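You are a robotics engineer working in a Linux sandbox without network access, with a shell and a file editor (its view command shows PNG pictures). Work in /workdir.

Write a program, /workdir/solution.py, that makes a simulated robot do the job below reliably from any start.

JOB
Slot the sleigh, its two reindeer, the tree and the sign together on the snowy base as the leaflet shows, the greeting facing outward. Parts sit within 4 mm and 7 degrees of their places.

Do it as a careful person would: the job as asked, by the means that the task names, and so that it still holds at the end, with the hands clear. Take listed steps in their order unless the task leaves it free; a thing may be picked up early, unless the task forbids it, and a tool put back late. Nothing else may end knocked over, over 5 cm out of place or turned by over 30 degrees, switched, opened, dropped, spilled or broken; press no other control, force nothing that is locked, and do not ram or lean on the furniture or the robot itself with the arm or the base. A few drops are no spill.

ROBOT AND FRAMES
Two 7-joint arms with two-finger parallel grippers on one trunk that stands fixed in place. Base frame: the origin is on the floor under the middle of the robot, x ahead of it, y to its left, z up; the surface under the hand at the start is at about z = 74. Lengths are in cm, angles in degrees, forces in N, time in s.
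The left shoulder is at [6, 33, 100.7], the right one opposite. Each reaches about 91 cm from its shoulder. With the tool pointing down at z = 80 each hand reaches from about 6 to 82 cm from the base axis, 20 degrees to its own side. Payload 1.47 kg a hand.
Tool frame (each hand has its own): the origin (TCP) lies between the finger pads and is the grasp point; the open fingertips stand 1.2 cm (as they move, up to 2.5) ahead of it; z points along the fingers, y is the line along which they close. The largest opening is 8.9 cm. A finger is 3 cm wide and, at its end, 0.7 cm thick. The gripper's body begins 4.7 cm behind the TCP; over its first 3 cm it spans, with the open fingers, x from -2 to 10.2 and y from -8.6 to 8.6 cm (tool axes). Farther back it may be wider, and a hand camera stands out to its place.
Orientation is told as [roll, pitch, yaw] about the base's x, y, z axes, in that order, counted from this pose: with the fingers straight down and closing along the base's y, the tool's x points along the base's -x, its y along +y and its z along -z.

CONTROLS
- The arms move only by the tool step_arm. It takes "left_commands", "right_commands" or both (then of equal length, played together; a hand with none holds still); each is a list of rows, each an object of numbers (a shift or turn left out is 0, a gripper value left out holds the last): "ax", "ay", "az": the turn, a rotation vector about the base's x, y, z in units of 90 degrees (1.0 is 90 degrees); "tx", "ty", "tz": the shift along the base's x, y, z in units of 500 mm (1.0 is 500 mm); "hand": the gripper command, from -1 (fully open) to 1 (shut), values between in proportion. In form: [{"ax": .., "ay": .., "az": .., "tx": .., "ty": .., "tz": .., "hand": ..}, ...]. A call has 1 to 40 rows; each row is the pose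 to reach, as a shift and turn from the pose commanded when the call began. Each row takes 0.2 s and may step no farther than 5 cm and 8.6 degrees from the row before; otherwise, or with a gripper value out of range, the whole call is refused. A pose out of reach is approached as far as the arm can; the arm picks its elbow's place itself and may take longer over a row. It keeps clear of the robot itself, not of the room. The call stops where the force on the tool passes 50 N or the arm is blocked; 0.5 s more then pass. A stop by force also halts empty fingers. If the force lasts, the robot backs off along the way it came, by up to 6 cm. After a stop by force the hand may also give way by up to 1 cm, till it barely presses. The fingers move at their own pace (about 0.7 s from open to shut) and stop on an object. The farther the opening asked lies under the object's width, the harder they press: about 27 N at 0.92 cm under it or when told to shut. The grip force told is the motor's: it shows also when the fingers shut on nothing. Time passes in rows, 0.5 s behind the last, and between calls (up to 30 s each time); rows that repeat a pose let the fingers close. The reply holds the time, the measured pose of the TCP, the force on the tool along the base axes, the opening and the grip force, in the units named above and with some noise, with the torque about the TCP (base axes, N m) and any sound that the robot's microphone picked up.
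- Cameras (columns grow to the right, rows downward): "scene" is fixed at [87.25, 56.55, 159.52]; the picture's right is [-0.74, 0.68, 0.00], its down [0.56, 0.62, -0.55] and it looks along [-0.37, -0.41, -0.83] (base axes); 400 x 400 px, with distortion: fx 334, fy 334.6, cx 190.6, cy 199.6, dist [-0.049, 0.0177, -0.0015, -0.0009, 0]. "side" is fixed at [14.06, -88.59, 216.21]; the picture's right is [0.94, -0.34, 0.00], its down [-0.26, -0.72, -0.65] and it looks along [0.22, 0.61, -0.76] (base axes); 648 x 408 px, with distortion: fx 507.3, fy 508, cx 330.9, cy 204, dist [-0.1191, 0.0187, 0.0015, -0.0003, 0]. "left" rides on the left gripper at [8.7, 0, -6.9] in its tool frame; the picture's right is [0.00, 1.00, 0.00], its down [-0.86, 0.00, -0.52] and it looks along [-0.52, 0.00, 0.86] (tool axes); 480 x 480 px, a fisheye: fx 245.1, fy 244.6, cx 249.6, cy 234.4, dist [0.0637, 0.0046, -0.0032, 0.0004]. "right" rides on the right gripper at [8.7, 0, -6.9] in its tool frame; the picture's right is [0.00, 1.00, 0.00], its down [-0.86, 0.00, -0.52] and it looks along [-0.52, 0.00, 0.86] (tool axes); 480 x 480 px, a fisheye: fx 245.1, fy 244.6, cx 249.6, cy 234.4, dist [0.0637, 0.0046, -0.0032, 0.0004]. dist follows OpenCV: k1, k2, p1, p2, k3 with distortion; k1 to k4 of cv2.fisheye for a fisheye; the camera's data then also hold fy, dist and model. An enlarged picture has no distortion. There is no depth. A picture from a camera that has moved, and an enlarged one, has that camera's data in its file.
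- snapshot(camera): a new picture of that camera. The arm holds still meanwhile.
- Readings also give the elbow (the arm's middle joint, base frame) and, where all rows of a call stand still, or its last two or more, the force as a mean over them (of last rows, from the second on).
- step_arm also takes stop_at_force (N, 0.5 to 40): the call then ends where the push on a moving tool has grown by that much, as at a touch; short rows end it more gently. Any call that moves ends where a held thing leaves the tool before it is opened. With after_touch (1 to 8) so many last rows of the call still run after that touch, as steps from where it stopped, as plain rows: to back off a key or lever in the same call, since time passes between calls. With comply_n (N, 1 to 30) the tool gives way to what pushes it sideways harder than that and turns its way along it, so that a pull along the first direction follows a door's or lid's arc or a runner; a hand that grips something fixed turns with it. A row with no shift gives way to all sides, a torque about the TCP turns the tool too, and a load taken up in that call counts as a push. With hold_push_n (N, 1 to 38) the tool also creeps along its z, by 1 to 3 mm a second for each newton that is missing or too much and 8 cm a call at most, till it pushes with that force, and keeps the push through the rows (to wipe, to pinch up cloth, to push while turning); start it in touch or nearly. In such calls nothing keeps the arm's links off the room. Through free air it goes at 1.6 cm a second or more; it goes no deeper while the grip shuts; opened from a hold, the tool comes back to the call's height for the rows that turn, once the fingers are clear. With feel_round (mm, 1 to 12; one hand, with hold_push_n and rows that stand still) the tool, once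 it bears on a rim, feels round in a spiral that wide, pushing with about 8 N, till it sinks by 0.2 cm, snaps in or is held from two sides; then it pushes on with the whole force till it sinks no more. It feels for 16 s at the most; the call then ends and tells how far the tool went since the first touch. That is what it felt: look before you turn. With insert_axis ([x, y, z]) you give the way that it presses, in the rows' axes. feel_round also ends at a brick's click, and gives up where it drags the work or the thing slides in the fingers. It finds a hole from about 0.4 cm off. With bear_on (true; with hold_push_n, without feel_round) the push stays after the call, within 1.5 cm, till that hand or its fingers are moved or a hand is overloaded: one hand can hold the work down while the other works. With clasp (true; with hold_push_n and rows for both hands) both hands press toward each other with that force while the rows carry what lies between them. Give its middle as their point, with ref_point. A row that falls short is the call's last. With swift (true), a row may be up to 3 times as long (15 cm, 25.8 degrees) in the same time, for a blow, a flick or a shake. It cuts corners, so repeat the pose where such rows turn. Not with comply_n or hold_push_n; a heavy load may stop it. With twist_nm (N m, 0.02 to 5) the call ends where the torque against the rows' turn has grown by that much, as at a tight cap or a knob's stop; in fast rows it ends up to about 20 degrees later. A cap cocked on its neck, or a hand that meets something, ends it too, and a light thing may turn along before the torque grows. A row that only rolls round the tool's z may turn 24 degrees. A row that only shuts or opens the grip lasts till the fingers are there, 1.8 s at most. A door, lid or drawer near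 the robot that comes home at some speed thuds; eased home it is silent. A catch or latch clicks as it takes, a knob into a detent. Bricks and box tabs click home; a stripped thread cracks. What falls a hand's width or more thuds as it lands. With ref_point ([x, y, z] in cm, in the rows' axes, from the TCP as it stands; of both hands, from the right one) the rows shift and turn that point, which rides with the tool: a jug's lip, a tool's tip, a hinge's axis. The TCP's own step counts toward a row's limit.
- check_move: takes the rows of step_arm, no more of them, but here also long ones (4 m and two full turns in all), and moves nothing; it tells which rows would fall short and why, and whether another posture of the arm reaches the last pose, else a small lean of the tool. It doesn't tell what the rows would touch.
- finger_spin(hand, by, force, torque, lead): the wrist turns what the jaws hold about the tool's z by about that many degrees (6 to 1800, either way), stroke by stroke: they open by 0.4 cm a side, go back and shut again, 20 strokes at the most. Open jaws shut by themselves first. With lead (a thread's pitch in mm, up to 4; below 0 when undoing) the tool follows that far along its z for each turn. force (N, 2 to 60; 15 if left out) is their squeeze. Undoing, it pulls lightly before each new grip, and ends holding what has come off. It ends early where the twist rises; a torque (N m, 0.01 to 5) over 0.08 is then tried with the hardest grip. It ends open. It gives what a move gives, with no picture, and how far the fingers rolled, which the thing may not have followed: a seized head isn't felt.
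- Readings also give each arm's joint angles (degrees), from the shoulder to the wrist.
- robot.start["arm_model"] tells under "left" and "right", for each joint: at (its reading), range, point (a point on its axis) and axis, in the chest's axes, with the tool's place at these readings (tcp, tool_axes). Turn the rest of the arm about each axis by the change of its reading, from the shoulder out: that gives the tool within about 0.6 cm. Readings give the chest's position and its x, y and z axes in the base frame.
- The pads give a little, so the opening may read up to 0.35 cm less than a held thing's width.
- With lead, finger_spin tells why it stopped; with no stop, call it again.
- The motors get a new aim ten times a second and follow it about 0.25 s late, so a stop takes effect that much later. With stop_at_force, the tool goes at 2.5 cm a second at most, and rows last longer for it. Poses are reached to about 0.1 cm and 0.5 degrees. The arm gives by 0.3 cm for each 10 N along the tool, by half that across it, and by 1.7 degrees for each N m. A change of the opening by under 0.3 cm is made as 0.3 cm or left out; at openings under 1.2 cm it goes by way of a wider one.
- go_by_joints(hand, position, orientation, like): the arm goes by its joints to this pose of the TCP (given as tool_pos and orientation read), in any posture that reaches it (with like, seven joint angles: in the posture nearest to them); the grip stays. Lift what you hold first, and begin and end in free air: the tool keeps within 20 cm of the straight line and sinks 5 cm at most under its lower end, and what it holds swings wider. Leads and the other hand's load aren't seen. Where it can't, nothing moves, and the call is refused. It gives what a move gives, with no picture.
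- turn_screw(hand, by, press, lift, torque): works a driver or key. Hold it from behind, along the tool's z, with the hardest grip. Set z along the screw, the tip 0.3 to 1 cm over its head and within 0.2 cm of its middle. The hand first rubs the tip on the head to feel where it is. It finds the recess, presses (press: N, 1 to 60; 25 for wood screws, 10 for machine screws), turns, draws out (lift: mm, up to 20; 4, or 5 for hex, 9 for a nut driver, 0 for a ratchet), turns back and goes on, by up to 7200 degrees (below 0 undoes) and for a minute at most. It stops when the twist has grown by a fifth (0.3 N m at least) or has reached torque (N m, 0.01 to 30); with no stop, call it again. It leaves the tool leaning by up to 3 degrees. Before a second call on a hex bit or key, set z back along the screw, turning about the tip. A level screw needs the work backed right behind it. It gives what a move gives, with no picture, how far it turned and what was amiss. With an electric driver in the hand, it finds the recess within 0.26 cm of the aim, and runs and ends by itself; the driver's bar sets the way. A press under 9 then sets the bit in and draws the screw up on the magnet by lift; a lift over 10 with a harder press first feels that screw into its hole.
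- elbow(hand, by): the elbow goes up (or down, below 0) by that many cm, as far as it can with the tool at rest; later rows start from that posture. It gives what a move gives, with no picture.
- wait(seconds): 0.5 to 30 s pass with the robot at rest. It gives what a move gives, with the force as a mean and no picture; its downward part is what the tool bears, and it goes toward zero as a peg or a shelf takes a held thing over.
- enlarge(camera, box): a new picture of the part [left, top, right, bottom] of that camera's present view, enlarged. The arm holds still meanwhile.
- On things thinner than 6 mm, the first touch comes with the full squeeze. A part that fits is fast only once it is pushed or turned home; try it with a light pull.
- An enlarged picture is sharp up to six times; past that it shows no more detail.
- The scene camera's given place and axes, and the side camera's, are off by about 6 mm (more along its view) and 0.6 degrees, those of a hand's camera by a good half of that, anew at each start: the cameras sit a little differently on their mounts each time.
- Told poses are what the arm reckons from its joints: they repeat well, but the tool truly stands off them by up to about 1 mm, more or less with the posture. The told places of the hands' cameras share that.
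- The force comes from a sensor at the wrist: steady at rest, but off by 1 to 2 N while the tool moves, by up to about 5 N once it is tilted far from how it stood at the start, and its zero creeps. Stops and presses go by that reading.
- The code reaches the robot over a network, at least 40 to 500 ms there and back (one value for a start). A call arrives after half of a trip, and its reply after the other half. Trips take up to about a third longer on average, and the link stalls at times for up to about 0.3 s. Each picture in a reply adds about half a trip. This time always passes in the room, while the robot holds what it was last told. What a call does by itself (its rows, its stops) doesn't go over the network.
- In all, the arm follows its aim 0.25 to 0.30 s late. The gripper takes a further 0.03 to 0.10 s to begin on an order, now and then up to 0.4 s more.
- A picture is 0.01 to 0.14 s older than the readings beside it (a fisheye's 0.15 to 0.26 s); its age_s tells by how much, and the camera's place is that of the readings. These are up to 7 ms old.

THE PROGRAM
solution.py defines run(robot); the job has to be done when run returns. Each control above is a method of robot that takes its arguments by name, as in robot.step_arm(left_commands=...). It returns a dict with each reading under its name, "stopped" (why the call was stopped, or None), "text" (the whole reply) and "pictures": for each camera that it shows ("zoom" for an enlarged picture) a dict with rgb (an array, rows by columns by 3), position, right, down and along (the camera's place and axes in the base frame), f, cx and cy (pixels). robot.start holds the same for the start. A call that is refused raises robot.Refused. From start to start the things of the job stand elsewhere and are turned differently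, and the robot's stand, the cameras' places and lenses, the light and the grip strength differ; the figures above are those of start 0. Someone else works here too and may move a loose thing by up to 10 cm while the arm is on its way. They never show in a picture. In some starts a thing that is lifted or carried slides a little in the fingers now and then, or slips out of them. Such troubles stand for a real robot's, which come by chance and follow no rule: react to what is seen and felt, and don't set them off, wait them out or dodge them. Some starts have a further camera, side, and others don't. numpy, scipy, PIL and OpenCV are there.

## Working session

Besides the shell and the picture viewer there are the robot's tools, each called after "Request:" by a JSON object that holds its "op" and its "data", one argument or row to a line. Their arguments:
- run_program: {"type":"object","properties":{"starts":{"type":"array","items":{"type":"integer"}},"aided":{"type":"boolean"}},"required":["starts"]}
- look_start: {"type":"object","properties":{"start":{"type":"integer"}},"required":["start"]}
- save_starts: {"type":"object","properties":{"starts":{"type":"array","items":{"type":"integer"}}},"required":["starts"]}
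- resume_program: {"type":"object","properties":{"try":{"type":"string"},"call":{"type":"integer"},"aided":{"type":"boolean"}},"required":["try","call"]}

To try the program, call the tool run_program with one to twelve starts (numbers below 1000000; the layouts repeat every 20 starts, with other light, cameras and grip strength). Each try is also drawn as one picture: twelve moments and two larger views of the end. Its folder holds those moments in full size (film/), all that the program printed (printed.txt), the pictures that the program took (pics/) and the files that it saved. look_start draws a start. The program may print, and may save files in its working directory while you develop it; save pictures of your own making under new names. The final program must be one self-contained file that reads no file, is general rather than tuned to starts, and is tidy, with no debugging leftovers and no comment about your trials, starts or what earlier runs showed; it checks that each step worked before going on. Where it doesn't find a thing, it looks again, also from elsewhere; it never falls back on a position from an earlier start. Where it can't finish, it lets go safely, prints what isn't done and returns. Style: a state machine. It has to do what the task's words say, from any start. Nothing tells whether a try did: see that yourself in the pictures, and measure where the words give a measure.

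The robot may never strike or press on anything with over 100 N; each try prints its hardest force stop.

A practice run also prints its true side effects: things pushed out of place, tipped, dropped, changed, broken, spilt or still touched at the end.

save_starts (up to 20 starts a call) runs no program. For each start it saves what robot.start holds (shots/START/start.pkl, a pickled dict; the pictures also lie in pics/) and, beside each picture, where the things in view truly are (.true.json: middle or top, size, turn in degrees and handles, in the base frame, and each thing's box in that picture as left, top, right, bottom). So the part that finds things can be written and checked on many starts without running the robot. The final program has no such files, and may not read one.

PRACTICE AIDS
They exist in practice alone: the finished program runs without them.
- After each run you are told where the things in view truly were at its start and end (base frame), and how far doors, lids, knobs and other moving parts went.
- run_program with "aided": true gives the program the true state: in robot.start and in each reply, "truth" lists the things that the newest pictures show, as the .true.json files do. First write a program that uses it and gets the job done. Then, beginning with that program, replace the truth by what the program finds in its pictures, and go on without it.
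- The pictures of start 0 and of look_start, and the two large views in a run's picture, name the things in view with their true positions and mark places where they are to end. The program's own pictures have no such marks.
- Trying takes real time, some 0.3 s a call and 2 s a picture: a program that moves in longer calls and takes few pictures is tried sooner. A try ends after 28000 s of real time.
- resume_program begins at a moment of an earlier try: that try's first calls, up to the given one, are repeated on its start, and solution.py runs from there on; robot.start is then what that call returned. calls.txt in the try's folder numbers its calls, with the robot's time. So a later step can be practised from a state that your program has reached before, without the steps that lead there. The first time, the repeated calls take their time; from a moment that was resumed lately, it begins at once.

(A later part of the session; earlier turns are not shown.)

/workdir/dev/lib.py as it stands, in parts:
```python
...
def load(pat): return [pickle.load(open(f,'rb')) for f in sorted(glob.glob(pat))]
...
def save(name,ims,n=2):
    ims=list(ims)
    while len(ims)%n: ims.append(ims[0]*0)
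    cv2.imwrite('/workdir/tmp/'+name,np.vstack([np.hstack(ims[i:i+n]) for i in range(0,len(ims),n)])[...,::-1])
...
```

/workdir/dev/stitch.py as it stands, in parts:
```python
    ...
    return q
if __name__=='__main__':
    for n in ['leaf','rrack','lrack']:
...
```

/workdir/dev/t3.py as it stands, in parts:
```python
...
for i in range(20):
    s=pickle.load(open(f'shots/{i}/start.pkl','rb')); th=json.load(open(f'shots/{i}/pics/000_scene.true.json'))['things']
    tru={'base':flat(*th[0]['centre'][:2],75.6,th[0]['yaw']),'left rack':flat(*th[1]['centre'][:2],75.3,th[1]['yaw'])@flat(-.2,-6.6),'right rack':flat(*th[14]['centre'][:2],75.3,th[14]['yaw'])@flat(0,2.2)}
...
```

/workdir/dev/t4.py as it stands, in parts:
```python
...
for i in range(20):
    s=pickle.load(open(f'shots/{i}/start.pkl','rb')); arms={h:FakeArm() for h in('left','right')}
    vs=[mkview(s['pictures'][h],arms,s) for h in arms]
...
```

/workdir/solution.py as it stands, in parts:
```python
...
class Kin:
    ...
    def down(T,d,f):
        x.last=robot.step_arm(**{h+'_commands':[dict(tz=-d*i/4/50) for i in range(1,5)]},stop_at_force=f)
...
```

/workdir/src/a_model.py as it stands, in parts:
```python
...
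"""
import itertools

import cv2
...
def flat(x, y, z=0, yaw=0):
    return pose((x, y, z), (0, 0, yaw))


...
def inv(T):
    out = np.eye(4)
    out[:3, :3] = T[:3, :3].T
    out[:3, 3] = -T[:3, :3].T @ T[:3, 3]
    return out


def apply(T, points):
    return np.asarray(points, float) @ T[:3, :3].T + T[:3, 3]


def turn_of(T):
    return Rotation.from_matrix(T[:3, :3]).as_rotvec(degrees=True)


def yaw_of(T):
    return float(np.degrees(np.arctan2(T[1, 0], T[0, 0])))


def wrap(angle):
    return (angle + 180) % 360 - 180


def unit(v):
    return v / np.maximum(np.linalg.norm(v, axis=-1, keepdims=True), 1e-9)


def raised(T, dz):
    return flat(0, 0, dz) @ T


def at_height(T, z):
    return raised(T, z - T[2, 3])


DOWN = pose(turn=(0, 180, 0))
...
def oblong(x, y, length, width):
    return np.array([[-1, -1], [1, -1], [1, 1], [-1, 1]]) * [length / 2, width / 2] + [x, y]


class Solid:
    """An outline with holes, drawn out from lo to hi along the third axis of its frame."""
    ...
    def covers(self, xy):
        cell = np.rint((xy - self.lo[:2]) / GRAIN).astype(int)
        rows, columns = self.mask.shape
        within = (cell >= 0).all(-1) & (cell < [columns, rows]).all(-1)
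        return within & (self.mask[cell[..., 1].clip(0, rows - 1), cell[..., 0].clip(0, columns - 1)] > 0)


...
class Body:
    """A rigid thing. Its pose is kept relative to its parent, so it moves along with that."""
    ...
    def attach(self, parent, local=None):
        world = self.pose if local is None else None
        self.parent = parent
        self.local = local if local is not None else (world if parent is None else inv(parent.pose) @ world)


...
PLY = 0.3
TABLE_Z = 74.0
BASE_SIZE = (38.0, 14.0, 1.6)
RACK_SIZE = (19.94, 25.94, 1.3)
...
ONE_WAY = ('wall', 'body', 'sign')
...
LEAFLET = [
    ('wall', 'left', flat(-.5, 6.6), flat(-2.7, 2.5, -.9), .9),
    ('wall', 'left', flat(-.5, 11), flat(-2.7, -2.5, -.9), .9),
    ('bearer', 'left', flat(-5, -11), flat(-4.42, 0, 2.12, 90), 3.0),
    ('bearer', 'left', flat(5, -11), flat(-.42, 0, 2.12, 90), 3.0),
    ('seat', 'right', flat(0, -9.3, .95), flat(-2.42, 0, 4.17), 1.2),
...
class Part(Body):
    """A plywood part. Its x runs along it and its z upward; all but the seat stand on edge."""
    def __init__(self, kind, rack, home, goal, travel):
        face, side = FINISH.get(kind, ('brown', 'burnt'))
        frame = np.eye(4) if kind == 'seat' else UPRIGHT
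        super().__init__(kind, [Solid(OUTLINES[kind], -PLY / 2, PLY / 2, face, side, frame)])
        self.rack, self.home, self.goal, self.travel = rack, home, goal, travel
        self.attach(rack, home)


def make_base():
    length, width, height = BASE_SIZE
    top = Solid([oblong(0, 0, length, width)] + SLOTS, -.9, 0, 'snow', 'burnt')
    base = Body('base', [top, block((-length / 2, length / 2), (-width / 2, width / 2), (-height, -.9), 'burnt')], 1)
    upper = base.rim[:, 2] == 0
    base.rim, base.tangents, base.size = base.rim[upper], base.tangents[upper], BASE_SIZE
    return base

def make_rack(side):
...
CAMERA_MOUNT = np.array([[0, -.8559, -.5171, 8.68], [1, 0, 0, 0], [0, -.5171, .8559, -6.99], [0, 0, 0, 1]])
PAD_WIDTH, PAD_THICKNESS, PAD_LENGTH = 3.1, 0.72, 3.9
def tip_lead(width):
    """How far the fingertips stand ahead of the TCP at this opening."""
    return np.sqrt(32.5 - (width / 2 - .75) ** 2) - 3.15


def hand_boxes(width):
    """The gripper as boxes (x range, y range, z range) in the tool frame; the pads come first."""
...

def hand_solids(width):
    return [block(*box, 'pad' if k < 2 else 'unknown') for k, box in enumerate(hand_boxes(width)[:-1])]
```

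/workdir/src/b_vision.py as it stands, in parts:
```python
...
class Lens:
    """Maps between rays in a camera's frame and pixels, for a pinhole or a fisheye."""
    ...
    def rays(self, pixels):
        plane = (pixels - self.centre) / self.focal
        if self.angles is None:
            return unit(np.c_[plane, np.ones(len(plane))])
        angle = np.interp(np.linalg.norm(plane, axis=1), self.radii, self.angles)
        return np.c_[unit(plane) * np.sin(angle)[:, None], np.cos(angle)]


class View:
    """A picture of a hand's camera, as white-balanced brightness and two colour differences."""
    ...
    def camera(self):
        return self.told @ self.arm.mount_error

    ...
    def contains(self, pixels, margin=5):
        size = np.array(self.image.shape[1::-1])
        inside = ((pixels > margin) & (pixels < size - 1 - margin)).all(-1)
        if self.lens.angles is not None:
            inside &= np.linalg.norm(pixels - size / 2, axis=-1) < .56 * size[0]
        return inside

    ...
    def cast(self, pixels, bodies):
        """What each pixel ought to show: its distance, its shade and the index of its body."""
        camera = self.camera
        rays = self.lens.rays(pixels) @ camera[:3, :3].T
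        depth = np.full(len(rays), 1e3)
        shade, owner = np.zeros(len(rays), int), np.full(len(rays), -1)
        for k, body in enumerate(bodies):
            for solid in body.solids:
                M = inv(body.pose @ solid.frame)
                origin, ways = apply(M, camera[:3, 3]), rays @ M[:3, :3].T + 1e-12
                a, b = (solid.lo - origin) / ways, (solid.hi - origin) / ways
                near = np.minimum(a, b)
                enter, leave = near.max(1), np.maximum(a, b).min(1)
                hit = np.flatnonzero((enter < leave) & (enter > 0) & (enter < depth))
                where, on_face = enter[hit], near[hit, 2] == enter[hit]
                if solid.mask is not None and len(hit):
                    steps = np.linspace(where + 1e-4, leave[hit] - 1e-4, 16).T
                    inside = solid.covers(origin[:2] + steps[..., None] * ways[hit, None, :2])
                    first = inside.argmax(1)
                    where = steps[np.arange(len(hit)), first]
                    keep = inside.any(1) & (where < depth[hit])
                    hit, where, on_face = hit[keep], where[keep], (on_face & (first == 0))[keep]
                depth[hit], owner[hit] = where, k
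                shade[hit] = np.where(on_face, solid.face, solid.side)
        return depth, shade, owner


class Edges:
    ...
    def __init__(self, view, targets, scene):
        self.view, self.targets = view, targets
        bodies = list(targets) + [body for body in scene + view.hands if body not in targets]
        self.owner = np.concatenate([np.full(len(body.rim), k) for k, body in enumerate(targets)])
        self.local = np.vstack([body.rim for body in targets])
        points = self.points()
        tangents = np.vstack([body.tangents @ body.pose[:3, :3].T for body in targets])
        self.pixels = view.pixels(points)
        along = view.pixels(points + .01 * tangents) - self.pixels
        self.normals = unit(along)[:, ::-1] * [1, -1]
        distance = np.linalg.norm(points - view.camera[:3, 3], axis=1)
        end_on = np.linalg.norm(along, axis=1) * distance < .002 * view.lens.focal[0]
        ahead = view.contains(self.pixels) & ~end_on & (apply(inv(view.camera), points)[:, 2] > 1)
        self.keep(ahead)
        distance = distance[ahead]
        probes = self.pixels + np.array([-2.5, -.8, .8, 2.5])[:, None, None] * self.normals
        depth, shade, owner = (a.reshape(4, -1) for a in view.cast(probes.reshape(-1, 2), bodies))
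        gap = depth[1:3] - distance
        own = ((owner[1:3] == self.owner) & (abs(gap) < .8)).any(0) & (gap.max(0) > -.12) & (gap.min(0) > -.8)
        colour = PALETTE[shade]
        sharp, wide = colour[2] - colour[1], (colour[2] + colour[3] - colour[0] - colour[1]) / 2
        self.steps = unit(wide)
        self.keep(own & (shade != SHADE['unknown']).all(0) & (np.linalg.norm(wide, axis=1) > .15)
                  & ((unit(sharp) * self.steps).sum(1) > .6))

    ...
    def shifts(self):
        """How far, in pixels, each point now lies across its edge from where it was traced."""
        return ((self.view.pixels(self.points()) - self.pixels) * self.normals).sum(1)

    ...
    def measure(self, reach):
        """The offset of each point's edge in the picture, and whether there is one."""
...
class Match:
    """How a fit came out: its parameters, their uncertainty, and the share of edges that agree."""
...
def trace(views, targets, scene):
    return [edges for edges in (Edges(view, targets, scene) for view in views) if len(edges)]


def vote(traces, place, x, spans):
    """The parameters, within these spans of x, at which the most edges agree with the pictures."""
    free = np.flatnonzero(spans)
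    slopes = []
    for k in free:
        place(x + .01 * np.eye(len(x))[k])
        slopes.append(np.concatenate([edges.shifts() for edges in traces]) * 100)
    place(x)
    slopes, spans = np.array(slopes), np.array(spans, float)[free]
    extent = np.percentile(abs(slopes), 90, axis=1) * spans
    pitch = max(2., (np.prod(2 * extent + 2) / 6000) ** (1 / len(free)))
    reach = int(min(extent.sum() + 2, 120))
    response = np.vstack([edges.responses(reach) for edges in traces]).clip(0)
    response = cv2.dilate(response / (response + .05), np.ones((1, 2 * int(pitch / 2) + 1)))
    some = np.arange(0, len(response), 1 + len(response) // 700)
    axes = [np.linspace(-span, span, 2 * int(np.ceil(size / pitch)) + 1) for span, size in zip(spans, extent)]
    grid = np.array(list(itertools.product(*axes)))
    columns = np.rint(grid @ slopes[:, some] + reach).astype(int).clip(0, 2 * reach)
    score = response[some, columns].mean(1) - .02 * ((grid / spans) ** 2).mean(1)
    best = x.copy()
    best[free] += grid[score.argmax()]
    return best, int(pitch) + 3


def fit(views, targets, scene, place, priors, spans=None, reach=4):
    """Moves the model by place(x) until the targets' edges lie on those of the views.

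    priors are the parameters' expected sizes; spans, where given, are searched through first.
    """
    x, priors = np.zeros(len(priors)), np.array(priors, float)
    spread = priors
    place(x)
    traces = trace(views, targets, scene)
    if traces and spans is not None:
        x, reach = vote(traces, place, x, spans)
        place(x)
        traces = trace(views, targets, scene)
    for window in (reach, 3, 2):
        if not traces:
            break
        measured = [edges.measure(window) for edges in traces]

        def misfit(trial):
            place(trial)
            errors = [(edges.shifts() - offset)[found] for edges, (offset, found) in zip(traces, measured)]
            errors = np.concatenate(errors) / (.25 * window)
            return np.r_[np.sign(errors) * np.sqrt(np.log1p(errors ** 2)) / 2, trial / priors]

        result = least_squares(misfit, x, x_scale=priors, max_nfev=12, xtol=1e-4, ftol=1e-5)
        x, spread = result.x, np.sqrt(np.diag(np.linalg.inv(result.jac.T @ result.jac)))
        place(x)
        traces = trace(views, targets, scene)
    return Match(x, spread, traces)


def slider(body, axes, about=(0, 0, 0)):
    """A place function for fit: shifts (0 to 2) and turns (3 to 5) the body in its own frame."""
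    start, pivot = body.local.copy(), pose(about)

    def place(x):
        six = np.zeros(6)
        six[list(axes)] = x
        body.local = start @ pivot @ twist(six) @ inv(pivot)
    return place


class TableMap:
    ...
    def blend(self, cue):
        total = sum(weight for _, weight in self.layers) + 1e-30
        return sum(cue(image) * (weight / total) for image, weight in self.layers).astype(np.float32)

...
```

View /workdir/tmp/a.png

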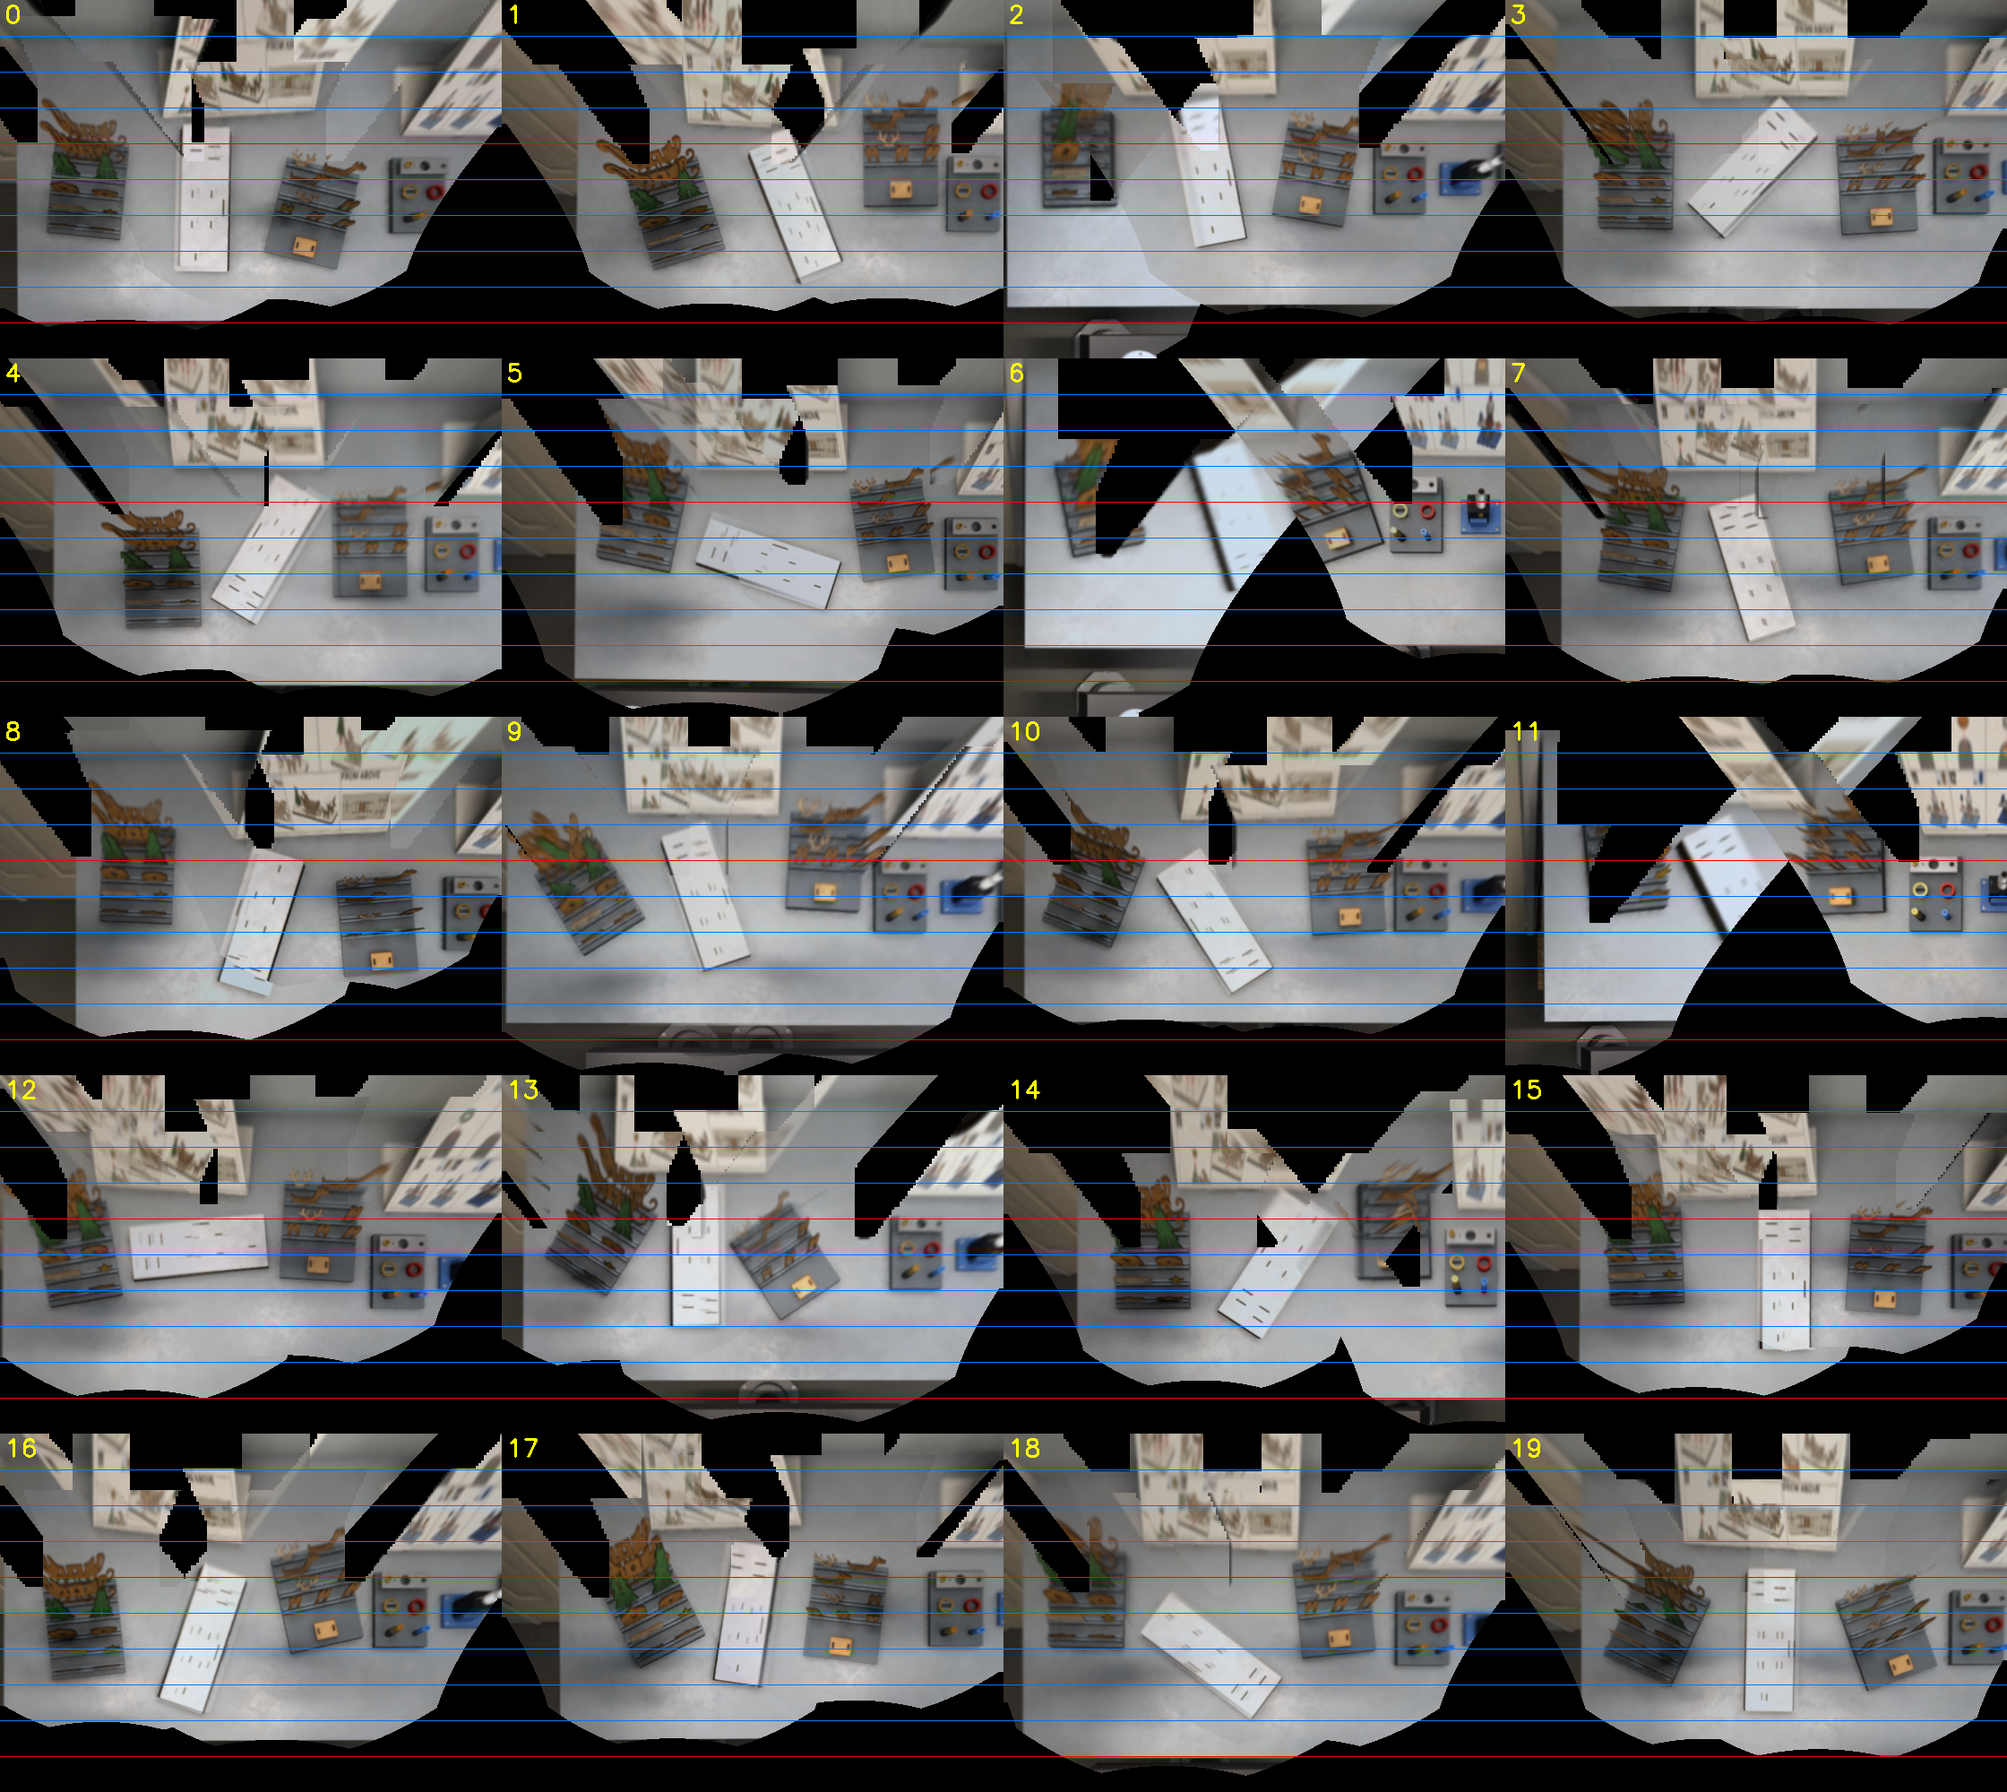

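View /workdir/start0/pics/000_side.png

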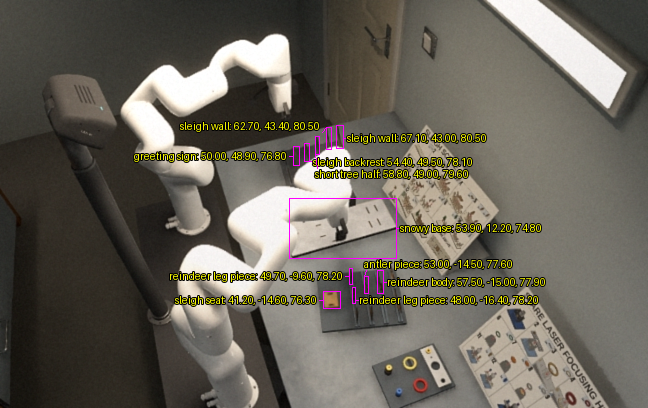

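```bash
cd /workdir; python - <<'E'
s=open('src/b_vision.py').read()
old=s[s.index("def fit(views"):s.index("def slider(")]
new='''def fit(views, targets, scene, place, priors, spans=None, reach=4):
    """Moves the model by place(x) until the targets' edges lie on those of the views.

    priors are the parameters' expected sizes; spans, where given, are searched through first.
    """
    x, priors = np.zeros(len(priors)), np.array(priors, float)
    spread = priors
    place(x)
    traces = trace(views, targets, scene)
    if traces and spans is not None:
        x, reach = vote(traces, place, x, spans)
        place(x)
        traces = trace(views, targets, scene)
    for window in (reach, 3, 2):
        if not traces:
            break
        offsets, found = (np.concatenate(a) for a in zip(*(edges.measure(window) for edges in traces)))
        slopes, offsets = shift_slopes(traces, place, x)[found], offsets[found]
        step, errors, noise = 0, np.zeros(len(offsets)), .25 * window
        for _ in range(8):
            weights = .25 / (noise ** 2 + errors ** 2)
            normal = slopes.T * weights @ slopes + np.diag(priors ** -2)
            step = np.linalg.solve(normal, slopes.T @ (weights * offsets) - x / priors ** 2)
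            errors = slopes @ step - offsets
        x, spread = x + step, np.sqrt(np.diag(np.linalg.inv(normal)))
        place(x)
        traces = trace(views, targets, scene)
    return Match(x, spread, traces)


'''
s=s.replace(old,new)
s=s.replace('''def vote(traces''','''def shift_slopes(traces, place, x):
    """Pixels by which each traced point moves across its edge, per unit of each parameter."""
    slopes = []
    for nudge in np.eye(len(x)):
        place(x + .01 * nudge)
        slopes.append(np.concatenate([edges.shifts() for edges in traces]) * 100)
    place(x)
    return np.array(slopes).T


def vote(traces''')
s=s.replace('''    slopes = []
    for k in free:
        place(x + .01 * np.eye(len(x))[k])
        slopes.append(np.concatenate([edges.shifts() for edges in traces]) * 100)
    place(x)
    slopes, spans = np.array(slopes), np.array(spans, float)[free]
''','''    slopes, spans = shift_slopes(traces, place, x).T[free], np.array(spans, float)[free]
''')
s=s.replace('''        ahead = view.contains(self.pixels) & ~end_on & (apply(inv(view.camera), points)[:, 2] > 1)
''','''        ahead = view.contains(self.pixels) & ~end_on & (apply(inv(view.camera), points)[:, 2] > 1)
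        ahead = np.flatnonzero(ahead)[::1 + ahead.sum() // 2500]
''')
s=s.replace('''                M = inv(body.pose @ solid.frame)
                origin, ways = apply(M, camera[:3, 3]), rays @ M[:3, :3].T + 1e-12
                a, b = (solid.lo - origin) / ways, (solid.hi - origin) / ways
                near = np.minimum(a, b)
                enter, leave = near.max(1), np.maximum(a, b).min(1)
                hit = np.flatnonzero((enter < leave) & (enter > 0) & (enter < depth))
                where, on_face = enter[hit], near[hit, 2] == enter[hit]
''','''                M = inv(body.pose @ solid.frame)
                origin, ways = apply(M, camera[:3, 3]), M[:3, :3] @ rays + 1e-12
                a, b = (solid.lo - origin)[:, None] / ways, (solid.hi - origin)[:, None] / ways
                near = np.minimum(a, b)
                enter, leave = near.max(0), np.maximum(a, b).min(0)
                hit = np.flatnonzero((enter < leave) & (enter > 0) & (enter < depth))
                where, on_face = enter[hit], near[2, hit] == enter[hit]
''')
s=s.replace("ways[hit, None, :2])","ways.T[hit, None, :2])")
s=s.replace('''        rays = self.lens.rays(pixels) @ camera[:3, :3].T
        depth = np.full(len(rays), 1e3)
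        shade, owner = np.zeros(len(rays), int), np.full(len(rays), -1)
''','''        rays = camera[:3, :3] @ self.lens.rays(pixels).T
        depth = np.full(len(pixels), 1e3)
        shade, owner = np.zeros(len(pixels), int), np.full(len(pixels), -1)
''')
s=s.replace('''        bodies = list(targets) + [body for body in scene + view.hands if body not in targets]
''','''        shapes = [body.solids for body in targets]
        bodies = list(targets) + [body for body in scene + view.hands if not any(body.solids is s for s in shapes)]
''')
s+='''def table_edge(table):
    """The x of the table's near edge, where the floor's dark gives way to its light, or None."""
    light, seen = table.blend(lambda image: image[..., 0]), table.blend(lambda image: image[..., 0] * 0 + 1) > .5
    rises = np.where(seen[:, 4:] & seen[:, :-4], light[:, 4:] - light[:, :-4], 0)
    counts = (rises > .2).sum(0)
    return table.corner[0] + (counts.argmax() + 3) * table.CELL if counts.max() > 60 else None


'''
open('src/b_vision.py','w').write(s)

s=open('src/a_model.py').read()
s=s.replace("import itertools\n","import copy\nimport functools\nimport itertools\n")
s=s.replace('''        self.attach(rack, home)

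''','''        self.attach(rack, home)

    def corners(self):
        """The part as a body whose rim runs across its thickness, as it is seen edge on."""
        solid, twin = self.solids[0], copy.copy(self)
        points = [np.r_[corner, depth] for corner in solid.loops[0] for depth in (-.07, 0, .07)]
        twin.rim, twin.tangents = apply(solid.frame, points), np.tile(solid.frame[:3, 2], (len(points), 1))
        return twin

''')
s=s.replace('''def hand_solids(width):
''','''@functools.lru_cache(maxsize=None)
def hand_solids(width):
''')
open('src/a_model.py','w').write(s)
E
cat > src/c_arm.py <<'E'
# ------------------------------------------------------------------ the arms

FULL_OPENING, PLATE_OPENING = 8.88, 1.3
SHOULDER = np.array([6, 33, 0])
WRIST_BACK, WRIST_OFFSET, ARM_LENGTH = 24.7, 7.6, 64.8


class Trouble(Exception):
    """A step did not work."""


class Dropped(Trouble):
    """The part has left the fingers."""


def tool_at(position, yaw, tilt=(0, 0)):
    """The tool pointing down at this yaw, then tilted about the x and y of the base frame."""
    return pose(position, (*tilt, 0)) @ flat(0, 0, 0, yaw) @ DOWN


def yaw_and_tilt(T):
    axis = np.cross([0, 0, -1], T[:3, 2])
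    tilt = unit(axis) * np.degrees(np.arctan2(np.linalg.norm(axis), -T[2, 2]))
    return yaw_of(pose(turn=-tilt) @ T @ DOWN), tilt[:2]


def difference(T, start):
    """The shift and the turn, along the base axes, that lead from start to T."""
    return T[:3, 3] - start[:3, 3], turn_of(T @ inv(start))


class Arm:
    """One arm with its gripper and camera. A held part has the arm as its parent."""

    def __init__(self, rig, side):
        self.rig, self.side = rig, side
        self.sign = 1 if side == 'left' else -1
        self.shoulder = SHOULDER * [1, self.sign, 1] + rig.robot.start['chest position']
        self.lens = Lens(rig.robot.start['pictures'][side])
        self.mount_error = np.eye(4)
        self.held = None

    def read(self, reply):
        readings = {key[len(self.side) + 1:]: value for key, value in reply.items() if key.startswith(self.side)}
        if 'tool_pos' not in readings:
            return
        self.width, self.roll = readings['width'], readings['joint angles'][6]
        self.force = np.array(readings['wrist_force'])
        turn = Rotation.from_euler('xyz', readings['orientation'], degrees=True).as_rotvec(degrees=True)
        self.body = Body('hand', hand_solids(round(float(np.clip(self.width, 0, FULL_OPENING)), 1)), 2)
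        self.body.local = pose(readings['tool_pos'], turn) @ DOWN

    @property
    def pose(self):
        return self.body.pose

    # -- what it can reach

    def slack(self, T):
        """By how much the arm is longer than this pose needs."""
        wrist = T[:3, 3] - WRIST_BACK * T[:3, 2] - self.shoulder
        along = wrist @ T[:3, 2]
        return ARM_LENGTH - np.hypot(along, np.linalg.norm(wrist - along * T[:3, 2]) - WRIST_OFFSET)

    def leaned(self, T):
        """The pose with the wrist leaned toward the shoulder as far as it takes to reach it."""
        axis = unit(np.cross(T[:3, 3] - self.shoulder, [0, 0, 1]))
        out = T.copy()
        for angle in np.arange(.5, 45, .5):
            if self.slack(out) >= 1:
                break
            out[:3, :3] = pose(turn=axis * angle)[:3, :3] @ T[:3, :3]
        return out

    def bearing(self, T):
        away = T[:3, 3] - self.shoulder
        return np.degrees(np.arctan2(away[1], away[0]))

    def roll_at(self, T):
        """About where the last joint stands at this pose; its range ends short of half a turn."""
        return wrap(180 + self.sign * (yaw_and_tilt(T)[0] - self.bearing(T)))

    def strain(self, T):
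        """A cost for taking the last joint near its ends."""
        return max(abs(self.roll_at(T)) - 125, 0) ** 2 / 200

    # -- moving

    def step(self, rows, **options):
        reply = self.rig.call('step_arm', **{self.side + '_commands': rows}, **options)
        if self.held is not None and self.width < .13:
            raise Dropped('the ' + self.held.name + ' slipped out')
        return reply['stopped']

    def follow(self, poses, opening=None, **options):
        """Goes through the poses, one to a row. Returns why it stopped early, or None."""
        while poses:
            start, rows = self.pose, []
            for T in poses[:40]:
                shift, turn = difference(T, start)
                if np.linalg.norm(turn) > 160:
                    break
                rows.append(dict(zip(('tx', 'ty', 'tz', 'ax', 'ay', 'az'), map(float, np.r_[shift / 50, turn / 90]))))
            if opening is not None:
                rows[0]['hand'] = 1 - 2 * opening / FULL_OPENING
            stopped = self.step(rows, **options)
            if stopped:
                return stopped
            poses = poses[len(rows):]
        return None

    def line(self, start, end, roll=None, pace=4.0):
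        """Rows along the straight line, turning the way round that keeps the last joint in range."""
        (yaw, tilt), (end_yaw, end_tilt) = yaw_and_tilt(start), yaw_and_tilt(end)
        spin = wrap(end_yaw - yaw)
        if roll is not None:
            rolled = roll + self.sign * (spin - self.bearing(end) + self.bearing(start))
            spin += 360 * self.sign * round((self.roll_at(end) - rolled) / 360)
        shift = end[:3, 3] - start[:3, 3]
        count = int(max(np.linalg.norm(shift) * 8 / pace, abs(spin), np.linalg.norm(end_tilt - tilt), 1))
        fine = [self.leaned(tool_at(start[:3, 3] + a * shift, yaw + a * spin, tilt + a * (end_tilt - tilt)))
                for a in np.arange(1, count + 1) / count]
        sizes = [max(np.linalg.norm(d) / pace, np.linalg.norm(w) / 7) for d, w in map(difference, fine, [start] + fine)]
        done = np.cumsum(sizes)
        rows = int(np.ceil(done[-1] * 1.15 + 1))
        marks = done[-1] * (np.arange(1, rows) - .5) / max(rows - 1, 1)
        return [fine[k] for k in np.searchsorted(done, marks)] + [fine[-1]]

    def travel(self, T, opening=None):
        """Goes up to a height that clears everything, across, and down to T."""
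        start, clear = self.pose, self.rig.clear_height(self, T)
        up, over = at_height(start, max(start[2, 3], clear)), at_height(T, max(T[2, 3], clear))
        if up[2, 3] > start[2, 3] + .3:
            poses = self.line(start, up, pace=3)
            if opening is not None:
                self.must(self.follow(poses))
                poses = []
        else:
            poses, up = [], start
        poses += self.line(up, over, self.roll)
        if over[2, 3] > T[2, 3] + .3:
            poses += self.line(over, T, pace=3)
        self.must(self.follow(poses + poses[-1:], opening))
        shift, turn = difference(poses[-1], self.pose)
        if np.linalg.norm(shift) > 1.5 or np.linalg.norm(turn) > 4:
            raise Trouble('the ' + self.side + ' arm did not get there')

    @staticmethod
    def must(stopped):
        if stopped:
            raise Trouble(stopped)

    def move(self, T, pace=3.0, **options):
        """A short straight move. Returns why it stopped early, or None."""
        return self.follow(self.line(self.pose, T, pace=pace), **options)

    def align(self, T, point=(0, 0, 0), tolerance=.04, tries=4):
        """Corrects the pose until this point of the tool frame stands right, seen from above."""
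        for _ in range(tries):
            error = apply(T, point) - apply(self.pose, point)
            turn = difference(T, self.pose)[1]
            if abs(error[:2]).max() < tolerance and abs(error[2]) < 2 * tolerance and abs(turn).max() < .45:
                break
            self.must(self.follow([T]))

    def grip(self, opening):
        self.step([{'hand': float(1 - 2 * opening / FULL_OPENING)}])

    # -- looking

    def view(self, picture):
        return View(picture, self, self.pose, [arm.body for arm in self.rig.arms.values()])

    def snapshot(self):
        return self.view(self.rig.call('snapshot', camera=self.side)['pictures'][self.side])

    def look(self, points, least=110):
        """An enlarged picture that takes in these points."""
        pixels = self.lens.pixels(apply(inv(self.pose @ CAMERA_MOUNT @ self.mount_error), points))
        lo, hi = pixels.min(0), pixels.max(0)
        half = np.clip((hi - lo).max() + 16, least, 340) / 2
        middle = np.clip((lo + hi) / 2, half, 480 - half)
        box = [int(value) for value in np.r_[middle - half, middle + half]]
        return self.view(self.rig.call('enlarge', camera=self.side, box=box)['pictures']['zoom'])


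class Rig:
    """The robot, its two arms, and the things that it knows of."""

    def __init__(self, robot):
        self.robot = robot
        self.arms = {side: Arm(self, side) for side in ('left', 'right')}
        self.base = make_base()
        self.racks = {side: make_rack(side) for side in self.arms}
        self.parts = [Part(kind, self.racks[side], *places) for kind, side, *places in LEAFLET]
        for arm in self.arms.values():
            arm.read(robot.start)

    def call(self, control, **arguments):
        try:
            reply = getattr(self.robot, control)(**arguments)
        except self.robot.Refused as refusal:
            raise Trouble(str(refusal)) from refusal
        for arm in self.arms.values():
            arm.read(reply)
        return reply

    def other(self, arm):
        return self.arms['right' if arm.side == 'left' else 'left']

    def group(self, slab):
        """The base or a rack with the parts that stand on it."""
        return [slab] + [part for part in self.parts if part.parent is slab]

    @property
    def scene(self):
        """All bodies whose places are known."""
        return [body for body in (self.base, *self.racks.values(), *self.parts)
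                if body.local is not None and (not isinstance(body.parent, Body) or body.parent.local is not None)]

    def obstacles(self, *but):
        return np.vstack([apply(body.pose, body.rim) for body in self.scene if body not in but] + [[0, 0, TABLE_Z]])

    def clear_height(self, arm, T):
        """The height of the TCP at which the hand and its load pass over everything on the way to T."""
        lowest = np.array([[x, y, 2.6] for x in (-1.6, 1.6) for y in (-.9, .9)])
        if arm.held is not None:
            lowest = np.vstack([lowest, apply(arm.held.local, arm.held.rim)])
        hang = max(-(lowest @ P[2, :3]).min() for P in (arm.pose, T))
        return max(self.obstacles(arm.held)[:, 2].max(), TABLE_Z + 11) + hang + 2


E
cat > src/d_plan.py <<'E'
# ------------------------------------------------------------------ planning


def clearance(T, width, points, skip=0):
    """The least distance from the gripper, at pose T, to these points; the pads may come nearest."""
    points = apply(inv(T), points[np.linalg.norm(points[:, :2] - T[:2, 3], axis=1) < 16])
    points = points[points[:, 2] < 4]
    if not len(points):
        return 10.
    boxes = np.sort(np.array(hand_boxes(width)), axis=2)
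    outside = abs(points[:, None] - boxes.mean(2)) - np.ptp(boxes, axis=2) / 2
    gaps = outside.max(2).min(0) - np.r_[0, 0, np.full(len(boxes) - 2, .1)]
    return gaps[skip:].min()


def comes_down(T, width, points, margin):
    return all(clearance(raised(T, dz), width, points) >= margin for dz in (0, .8, 2, 4))


def goals(part):
    """The poses on the base that are right for this part."""
    return [part.goal] if part.name in ONE_WAY else [part.goal, part.goal @ flat(0, 0, 0, 180)]


def face_grasps(part):
    """Ways to take a plate by its faces from above, as (merit, tool in the part's frame)."""
    solid = part.solids[0]
    pad = np.array(list(itertools.product(np.linspace(-1.4, 1.4, 15), [0], np.linspace(.1, 3.7, 19))))
    found = []
    for x, z, tilt in itertools.product(np.arange(-2.4, 2.5, .3), np.arange(1, solid.hi[1], .1), (0, -15, 15, -28, 28)):
        tip = pose((x, 0, z), (0, tilt, 0))
        touching = apply(tip, pad)[:, [0, 2]]
        touching = touching[solid.covers(touching)]
        if len(touching) < 20 or solid.hi[1] - z > (7.2 if part.name == 'wall' else 3.8):
            continue
        middle = touching.mean(0)
        radius = np.linalg.norm(touching - middle, axis=1).mean()
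        merit = radius * min(len(touching) / 80, 1) ** .5 - .1 * abs(middle[0]) - .05 * abs(x) - .015 * abs(tilt)
        found += [(merit, tip @ flat(0, 0, tip_lead(PLY), yaw) @ DOWN) for yaw in (0, 180)]
    return found


def grasps(part):
    """The gripper's opening for this part, and its grasps from the best down."""
    if part.name == 'seat':
        return 6.8, [(1, flat(0, 0, tip_lead(5.6) - .5, yaw) @ DOWN) for yaw in (90, -90)]
    return PLATE_OPENING, sorted(face_grasps(part), key=lambda grasp: -grasp[0])


def plan_grasp(rig, arm, part):
    """The opening, the tool's pose in the part's frame, and the goal that goes with it."""
    opening, ranked = grasps(part)
    around, own = rig.obstacles(part), apply(part.pose, part.rim)
    best = (-np.inf,)
    for merit, grasp in ranked:
        if merit < best[0]:
            break
        pick = part.pose @ grasp
        for goal in goals(part):
            place = rig.base.pose @ goal @ grasp
            rolls = abs(arm.roll_at(pick) - arm.roll_at(place))
            worth = (merit - arm.strain(pick) - arm.strain(place) - rolls / 2000
                     - .3 * max(1.5 - min(arm.slack(pick), arm.slack(place)), 0))
            if (worth > best[0] and comes_down(place, opening, around, .19) and comes_down(pick, opening, around, .19)
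                    and clearance(pick, opening, own, skip=10) > .3):
                best = (worth, opening, grasp, goal)
    if len(best) == 1:
        raise Trouble('no room to grip the ' + part.name)
    return best[1:]


def excess_reach(rig, base_pose, parts, limit):
    """By how much the farthest of these parts' places lies beyond limit from its arm's shoulder."""
    shoulders = np.array([rig.arms[part.rack.side].shoulder[:2] for part in parts])
    places = apply(base_pose, [part.goal[:3, 3] for part in parts])[:, :2]
    return max(np.linalg.norm(places - shoulders, axis=1).max() - limit, 0)


class Shove:
    """A push on one side of the base with two fingertips, which carries it along an arc."""

    GYRATION, GAP = 10.6, 2.0

    def __init__(self, inward, slant, length, bend):
        self.length, self.bend = length, bend
        self.way = flat(0, 0, 0, inward + slant)[:3, 0]
        depth, room = np.array(BASE_SIZE[:2])[::1 if inward % 180 == 0 else -1] / 2
        offset = -(self.GYRATION ** 2 * np.radians(bend) / np.cos(np.radians(slant)) + depth * np.tan(np.radians(slant)))
        self.fits = abs(offset) < room - 5.5
        self.tip = flat(0, 0, .45 - BASE_SIZE[2], inward) @ flat(-depth - PAD_WIDTH / 2, offset)
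        self.path = [self.carried(s) for s in np.linspace(0, length, int(length / 1.5) + 2)]

    def carried(self, distance):
        turn = self.bend * distance
        chord = flat(0, 0, 0, turn / 2)[:3, :3] @ self.way * distance * np.sinc(turn / 360)
        return flat(*chord, turn)

    def tool(self, base_pose, yaw, back=0):
        return base_pose @ self.tip @ flat(-back, 0, tip_lead(FULL_OPENING), yaw) @ DOWN


def plan_shove(rig, parts, edge):
    """The first of up to two pushes that bring these parts' places within reach: (arm, shove, yaw)."""
    outline = Solid([oblong(0, 0, *BASE_SIZE[:2])], 0, 1, 'snow', 'snow').rim[:260:4]
    racks = [inv(rack.pose) for rack in rig.racks.values()]
    points = rig.obstacles(rig.base)[::3]

    def room(T):
        rim = apply(T, outline)
        gaps = [(abs(apply(rack, rim)[:, :2]) - np.array(RACK_SIZE[:2]) / 2).max(1).min() for rack in racks]
        return np.r_[gaps, rim[:, 0].min() - edge + 2, -rim[:, 0].max()]

    start = rig.base.pose
    least = np.minimum(room(start) - .05, [2.5, 2.5, 2.5, -70])
    shoves = [Shove(*numbers) for numbers in itertools.product(
        (0, 90, 180, 270), (-24, 0, 24), (3, 6, 9, 12, 15), (-4, -2.5, -1.2, 0, 1.2, 2.5, 4))]
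    shoves = [shove for shove in shoves if shove.fits]

    def cost(T, effort):
        return excess_reach(rig, T, parts, 66) + effort

    def effort(shove):
        return .7 + shove.length * (.06 + .01 * abs(shove.bend))

    def pusher(T, shove):
        if any((room(T @ moved) < least).any() for moved in shove.path[::-1]):
            return None
        options = []
        for arm, yaw in itertools.product(rig.arms.values(), (0, 180)):
            poses = [shove.tool(T, yaw, Shove.GAP)] + [shove.tool(T @ moved, yaw) for moved in shove.path]
            rolls = np.array([arm.roll_at(P) for P in poses])
            if (min(map(arm.slack, poses)) > 1.2 and abs(rolls).max() < 150 and np.ptp(rolls) < 150
                    and all(clearance(P, FULL_OPENING, points) > .8 for P in poses[::3] + poses[-1:])):
                options.append((abs(rolls).max() / 10 - arm.slack(poses[0]), arm, yaw))
        return min(options, key=lambda option: option[0])[1:] if options else None

    best, choice = cost(start, 0), None
    for first in shoves:
        hand = pusher(start, first)
        if hand is None:
            continue
        between = start @ first.path[-1]
        follow_ups = [(cost(between @ second.path[-1], effort(first) + effort(second)), second) for second in shoves]
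        for total, second in sorted([(cost(between, effort(first)), None)] + follow_ups, key=lambda pair: pair[0]):
            if total >= best:
                break
            if second is None or pusher(between, second):
                best, choice = total, (hand[0], first, hand[1])
    return choice


E
cat > dev/t5.py <<'E'
from lib import *
class Rb:
    class Refused(Exception): pass
def rig_for(i):
    r=Rb(); r.start=pickle.load(open(f'shots/{i}/start.pkl','rb')); th=json.load(open(f'shots/{i}/pics/000_scene.true.json'))['things']
    g=Rig(r); g.base.local=flat(*th[0]['centre'][:2],75.6,th[0]['yaw']); g.racks['left'].local=flat(*th[1]['centre'][:2],75.3,th[1]['yaw'])@flat(-.2,-6.6); g.racks['right'].local=flat(*th[14]['centre'][:2],75.3,th[14]['yaw'])@flat(0,2.2)
    return g
EDGE=[20,19,24,24,19,20,29,20,20,24.5,24.5,25,20,25,20,20,24.5,24.5,19.5,20]
if __name__=='__main__':
  g=rig_for(15)
  for p in g.parts:
    t=time.time(); arm=g.arms[p.rack.side]; o,G,goal=plan_grasp(g,arm,p)
    print(p.name,apply(G,[0,0,2.5]).round(2),yaw_and_tilt(G),round(arm.roll_at(p.pose@G)),round(arm.roll_at(g.base.pose@goal@G)),'%.1f'%(time.time()-t)); p.attach(g.base,goal)
  ims=[]
  for i in range(20):
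    g=rig_for(i); im=np.full((320,480,3),255,np.uint8); out=''; t=time.time()
    def px(P): return np.rint(np.c_[(60-P[:,1])*4,(90-P[:,0])*4]).astype(np.int32)
    def draw(b,c): cv2.polylines(im,[px(apply(b.pose,np.c_[oblong(0,0,*b.size[:2]),np.zeros(4)]))],True,c); cv2.circle(im,tuple(px(apply(b.pose,[[15,0,0]]))[0].tolist()),3,c) if b.name=='base' else 0
    for r in g.racks.values(): draw(r,(0,0,0))
    draw(g.base,(0,0,255)); cv2.line(im,(0,int((90-EDGE[i])*4)),(480,int((90-EDGE[i])*4)),(0,0,0))
    for k in range(4):
        e=excess_reach(g,g.base.pose,g.parts,0); out+=' %.1f'%e
        if e<68.5: break
        c=plan_shove(g,g.parts,EDGE[i])
        if c is None: out+=' none'; break
        arm,s,yaw=c; P=np.array([s.tool(g.base.pose@m,yaw)[:3,3] for m in s.path]); cv2.polylines(im,[px(P)],False,(255,0,0),2)
        g.base.local=g.base.pose@s.path[-1]; draw(g.base,(0,160,0)); out+=' [%s %g %g]'%(arm.side,s.length,s.bend)
    print(i,out,'%.1f s'%(time.time()-t),flush=True); cv2.putText(im,str(i),(5,25),0,.9,(0,0,0),2); ims.append(im)
  save('a.png',ims,4)
E
timeout 550 python dev/t5.py
```

```text
wall [-0.    0.    3.12] (180.0, array([0., 0.])) -85 41 0.4
wall [-0.    0.    3.12] (180.0, array([0., 0.])) -85 45 0.4
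bearer [-0.    0.    1.12] (180.0, array([0., 0.])) -89 -46 0.3
bearer [-0.    0.    1.12] (180.0, array([0., 0.])) -76 -48 0.3
seat [ 0.   -0.   -0.83] (-90.0, array([-0., -0.])) 1 -60 0.0
backrest [-0.    0.    3.12] (180.0, array([0., 0.])) -89 -44 1.8
dashboard [0.29 0.   2.62] (180.0, array([  0., -28.])) -79 -51 15.7
leg [-0.    0.    2.02] (0.0, array([ 0., -0.])) -81 -69 0.3
leg [-0.    0.    2.02] (0.0, array([ 0., -0.])) -89 -70 0.3
leg [-0.    0.    2.02] (0.0, array([ 0., -0.])) -98 -64 0.3
leg [-0.    0.    2.02] (0.0, array([ 0., -0.])) -97 -65 0.3
body [0.9  0.   2.32] (180.0, array([0., 0.])) 93 20 0.5
body [0.9  0.   2.32] (180.0, array([0., 0.])) 86 24 0.5
antlers [-0.    0.    1.92] (0.0, array([ 0., -0.])) -86 -70 0.3
antlers [-0.    0.    1.92] (0.0, array([ 0., -0.])) -84 -66 0.3
short tree [-0.    0.    4.82] (0.0, array([ 0., -0.])) 91 52 0.3
tall tree [-0.    0.    7.92] (180.0, array([0., 0.])) -79 -38 1.4
star [-0.9   0.    2.22] (0.0, array([  0., -15.])) 103 50 3.1
sign [-0.    0.    1.62] (180.0, array([0., 0.])) -88 47 0.3
0  80.9 [left 6 0] 82.5 [left 9 -4] 66.1 1.0 s
1  68.5 0.0 s
2  87.7 [left 15 -1.2] 88.7 [left 12 -4] 65.6 1.6 s
3  74.4 [left 12 1.2] 65.7 0.4 s
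4  77.8 [right 3 2.5] 76.9 [right 12 0] 65.3 0.4 s
5  68.6 [left 3 1.2] 65.6 1.1 s
6  77.9 [right 12 -2.5] 74.7 [left 12 -2.5] 65.3 1.8 s
7  73.6 [left 9 -2.5] 65.5 0.6 s
8  73.4 [right 9 2.5] 64.8 0.6 s
9  87.4 [left 6 -4] 85.6 [left 9 -4] 69.0 [left 3 0] 66.0 1.4 s
10  66.1 0.0 s
11  84.0 [right 6 -4] 82.4 [left 12 -4] 61.4 2.0 s
12  84.6 [left 3 1.2] 82.7 [left 15 0] 72.1 [left 6 2.5] 65.5 0.9 s
13  74.1 none 0.1 s
14  78.3 [right 15 0] 63.4 0.5 s
15  69.4 [left 3 -4] 66.0 0.6 s
16  77.5 [right 3 -2.5] 77.5 [left 6 -4] 65.2 1.0 s
17  78.3 [left 6 0] 73.2 none 0.5 s
18  63.3 0.0 s
19  70.2 [left 6 0] 65.6 0.4 s
```

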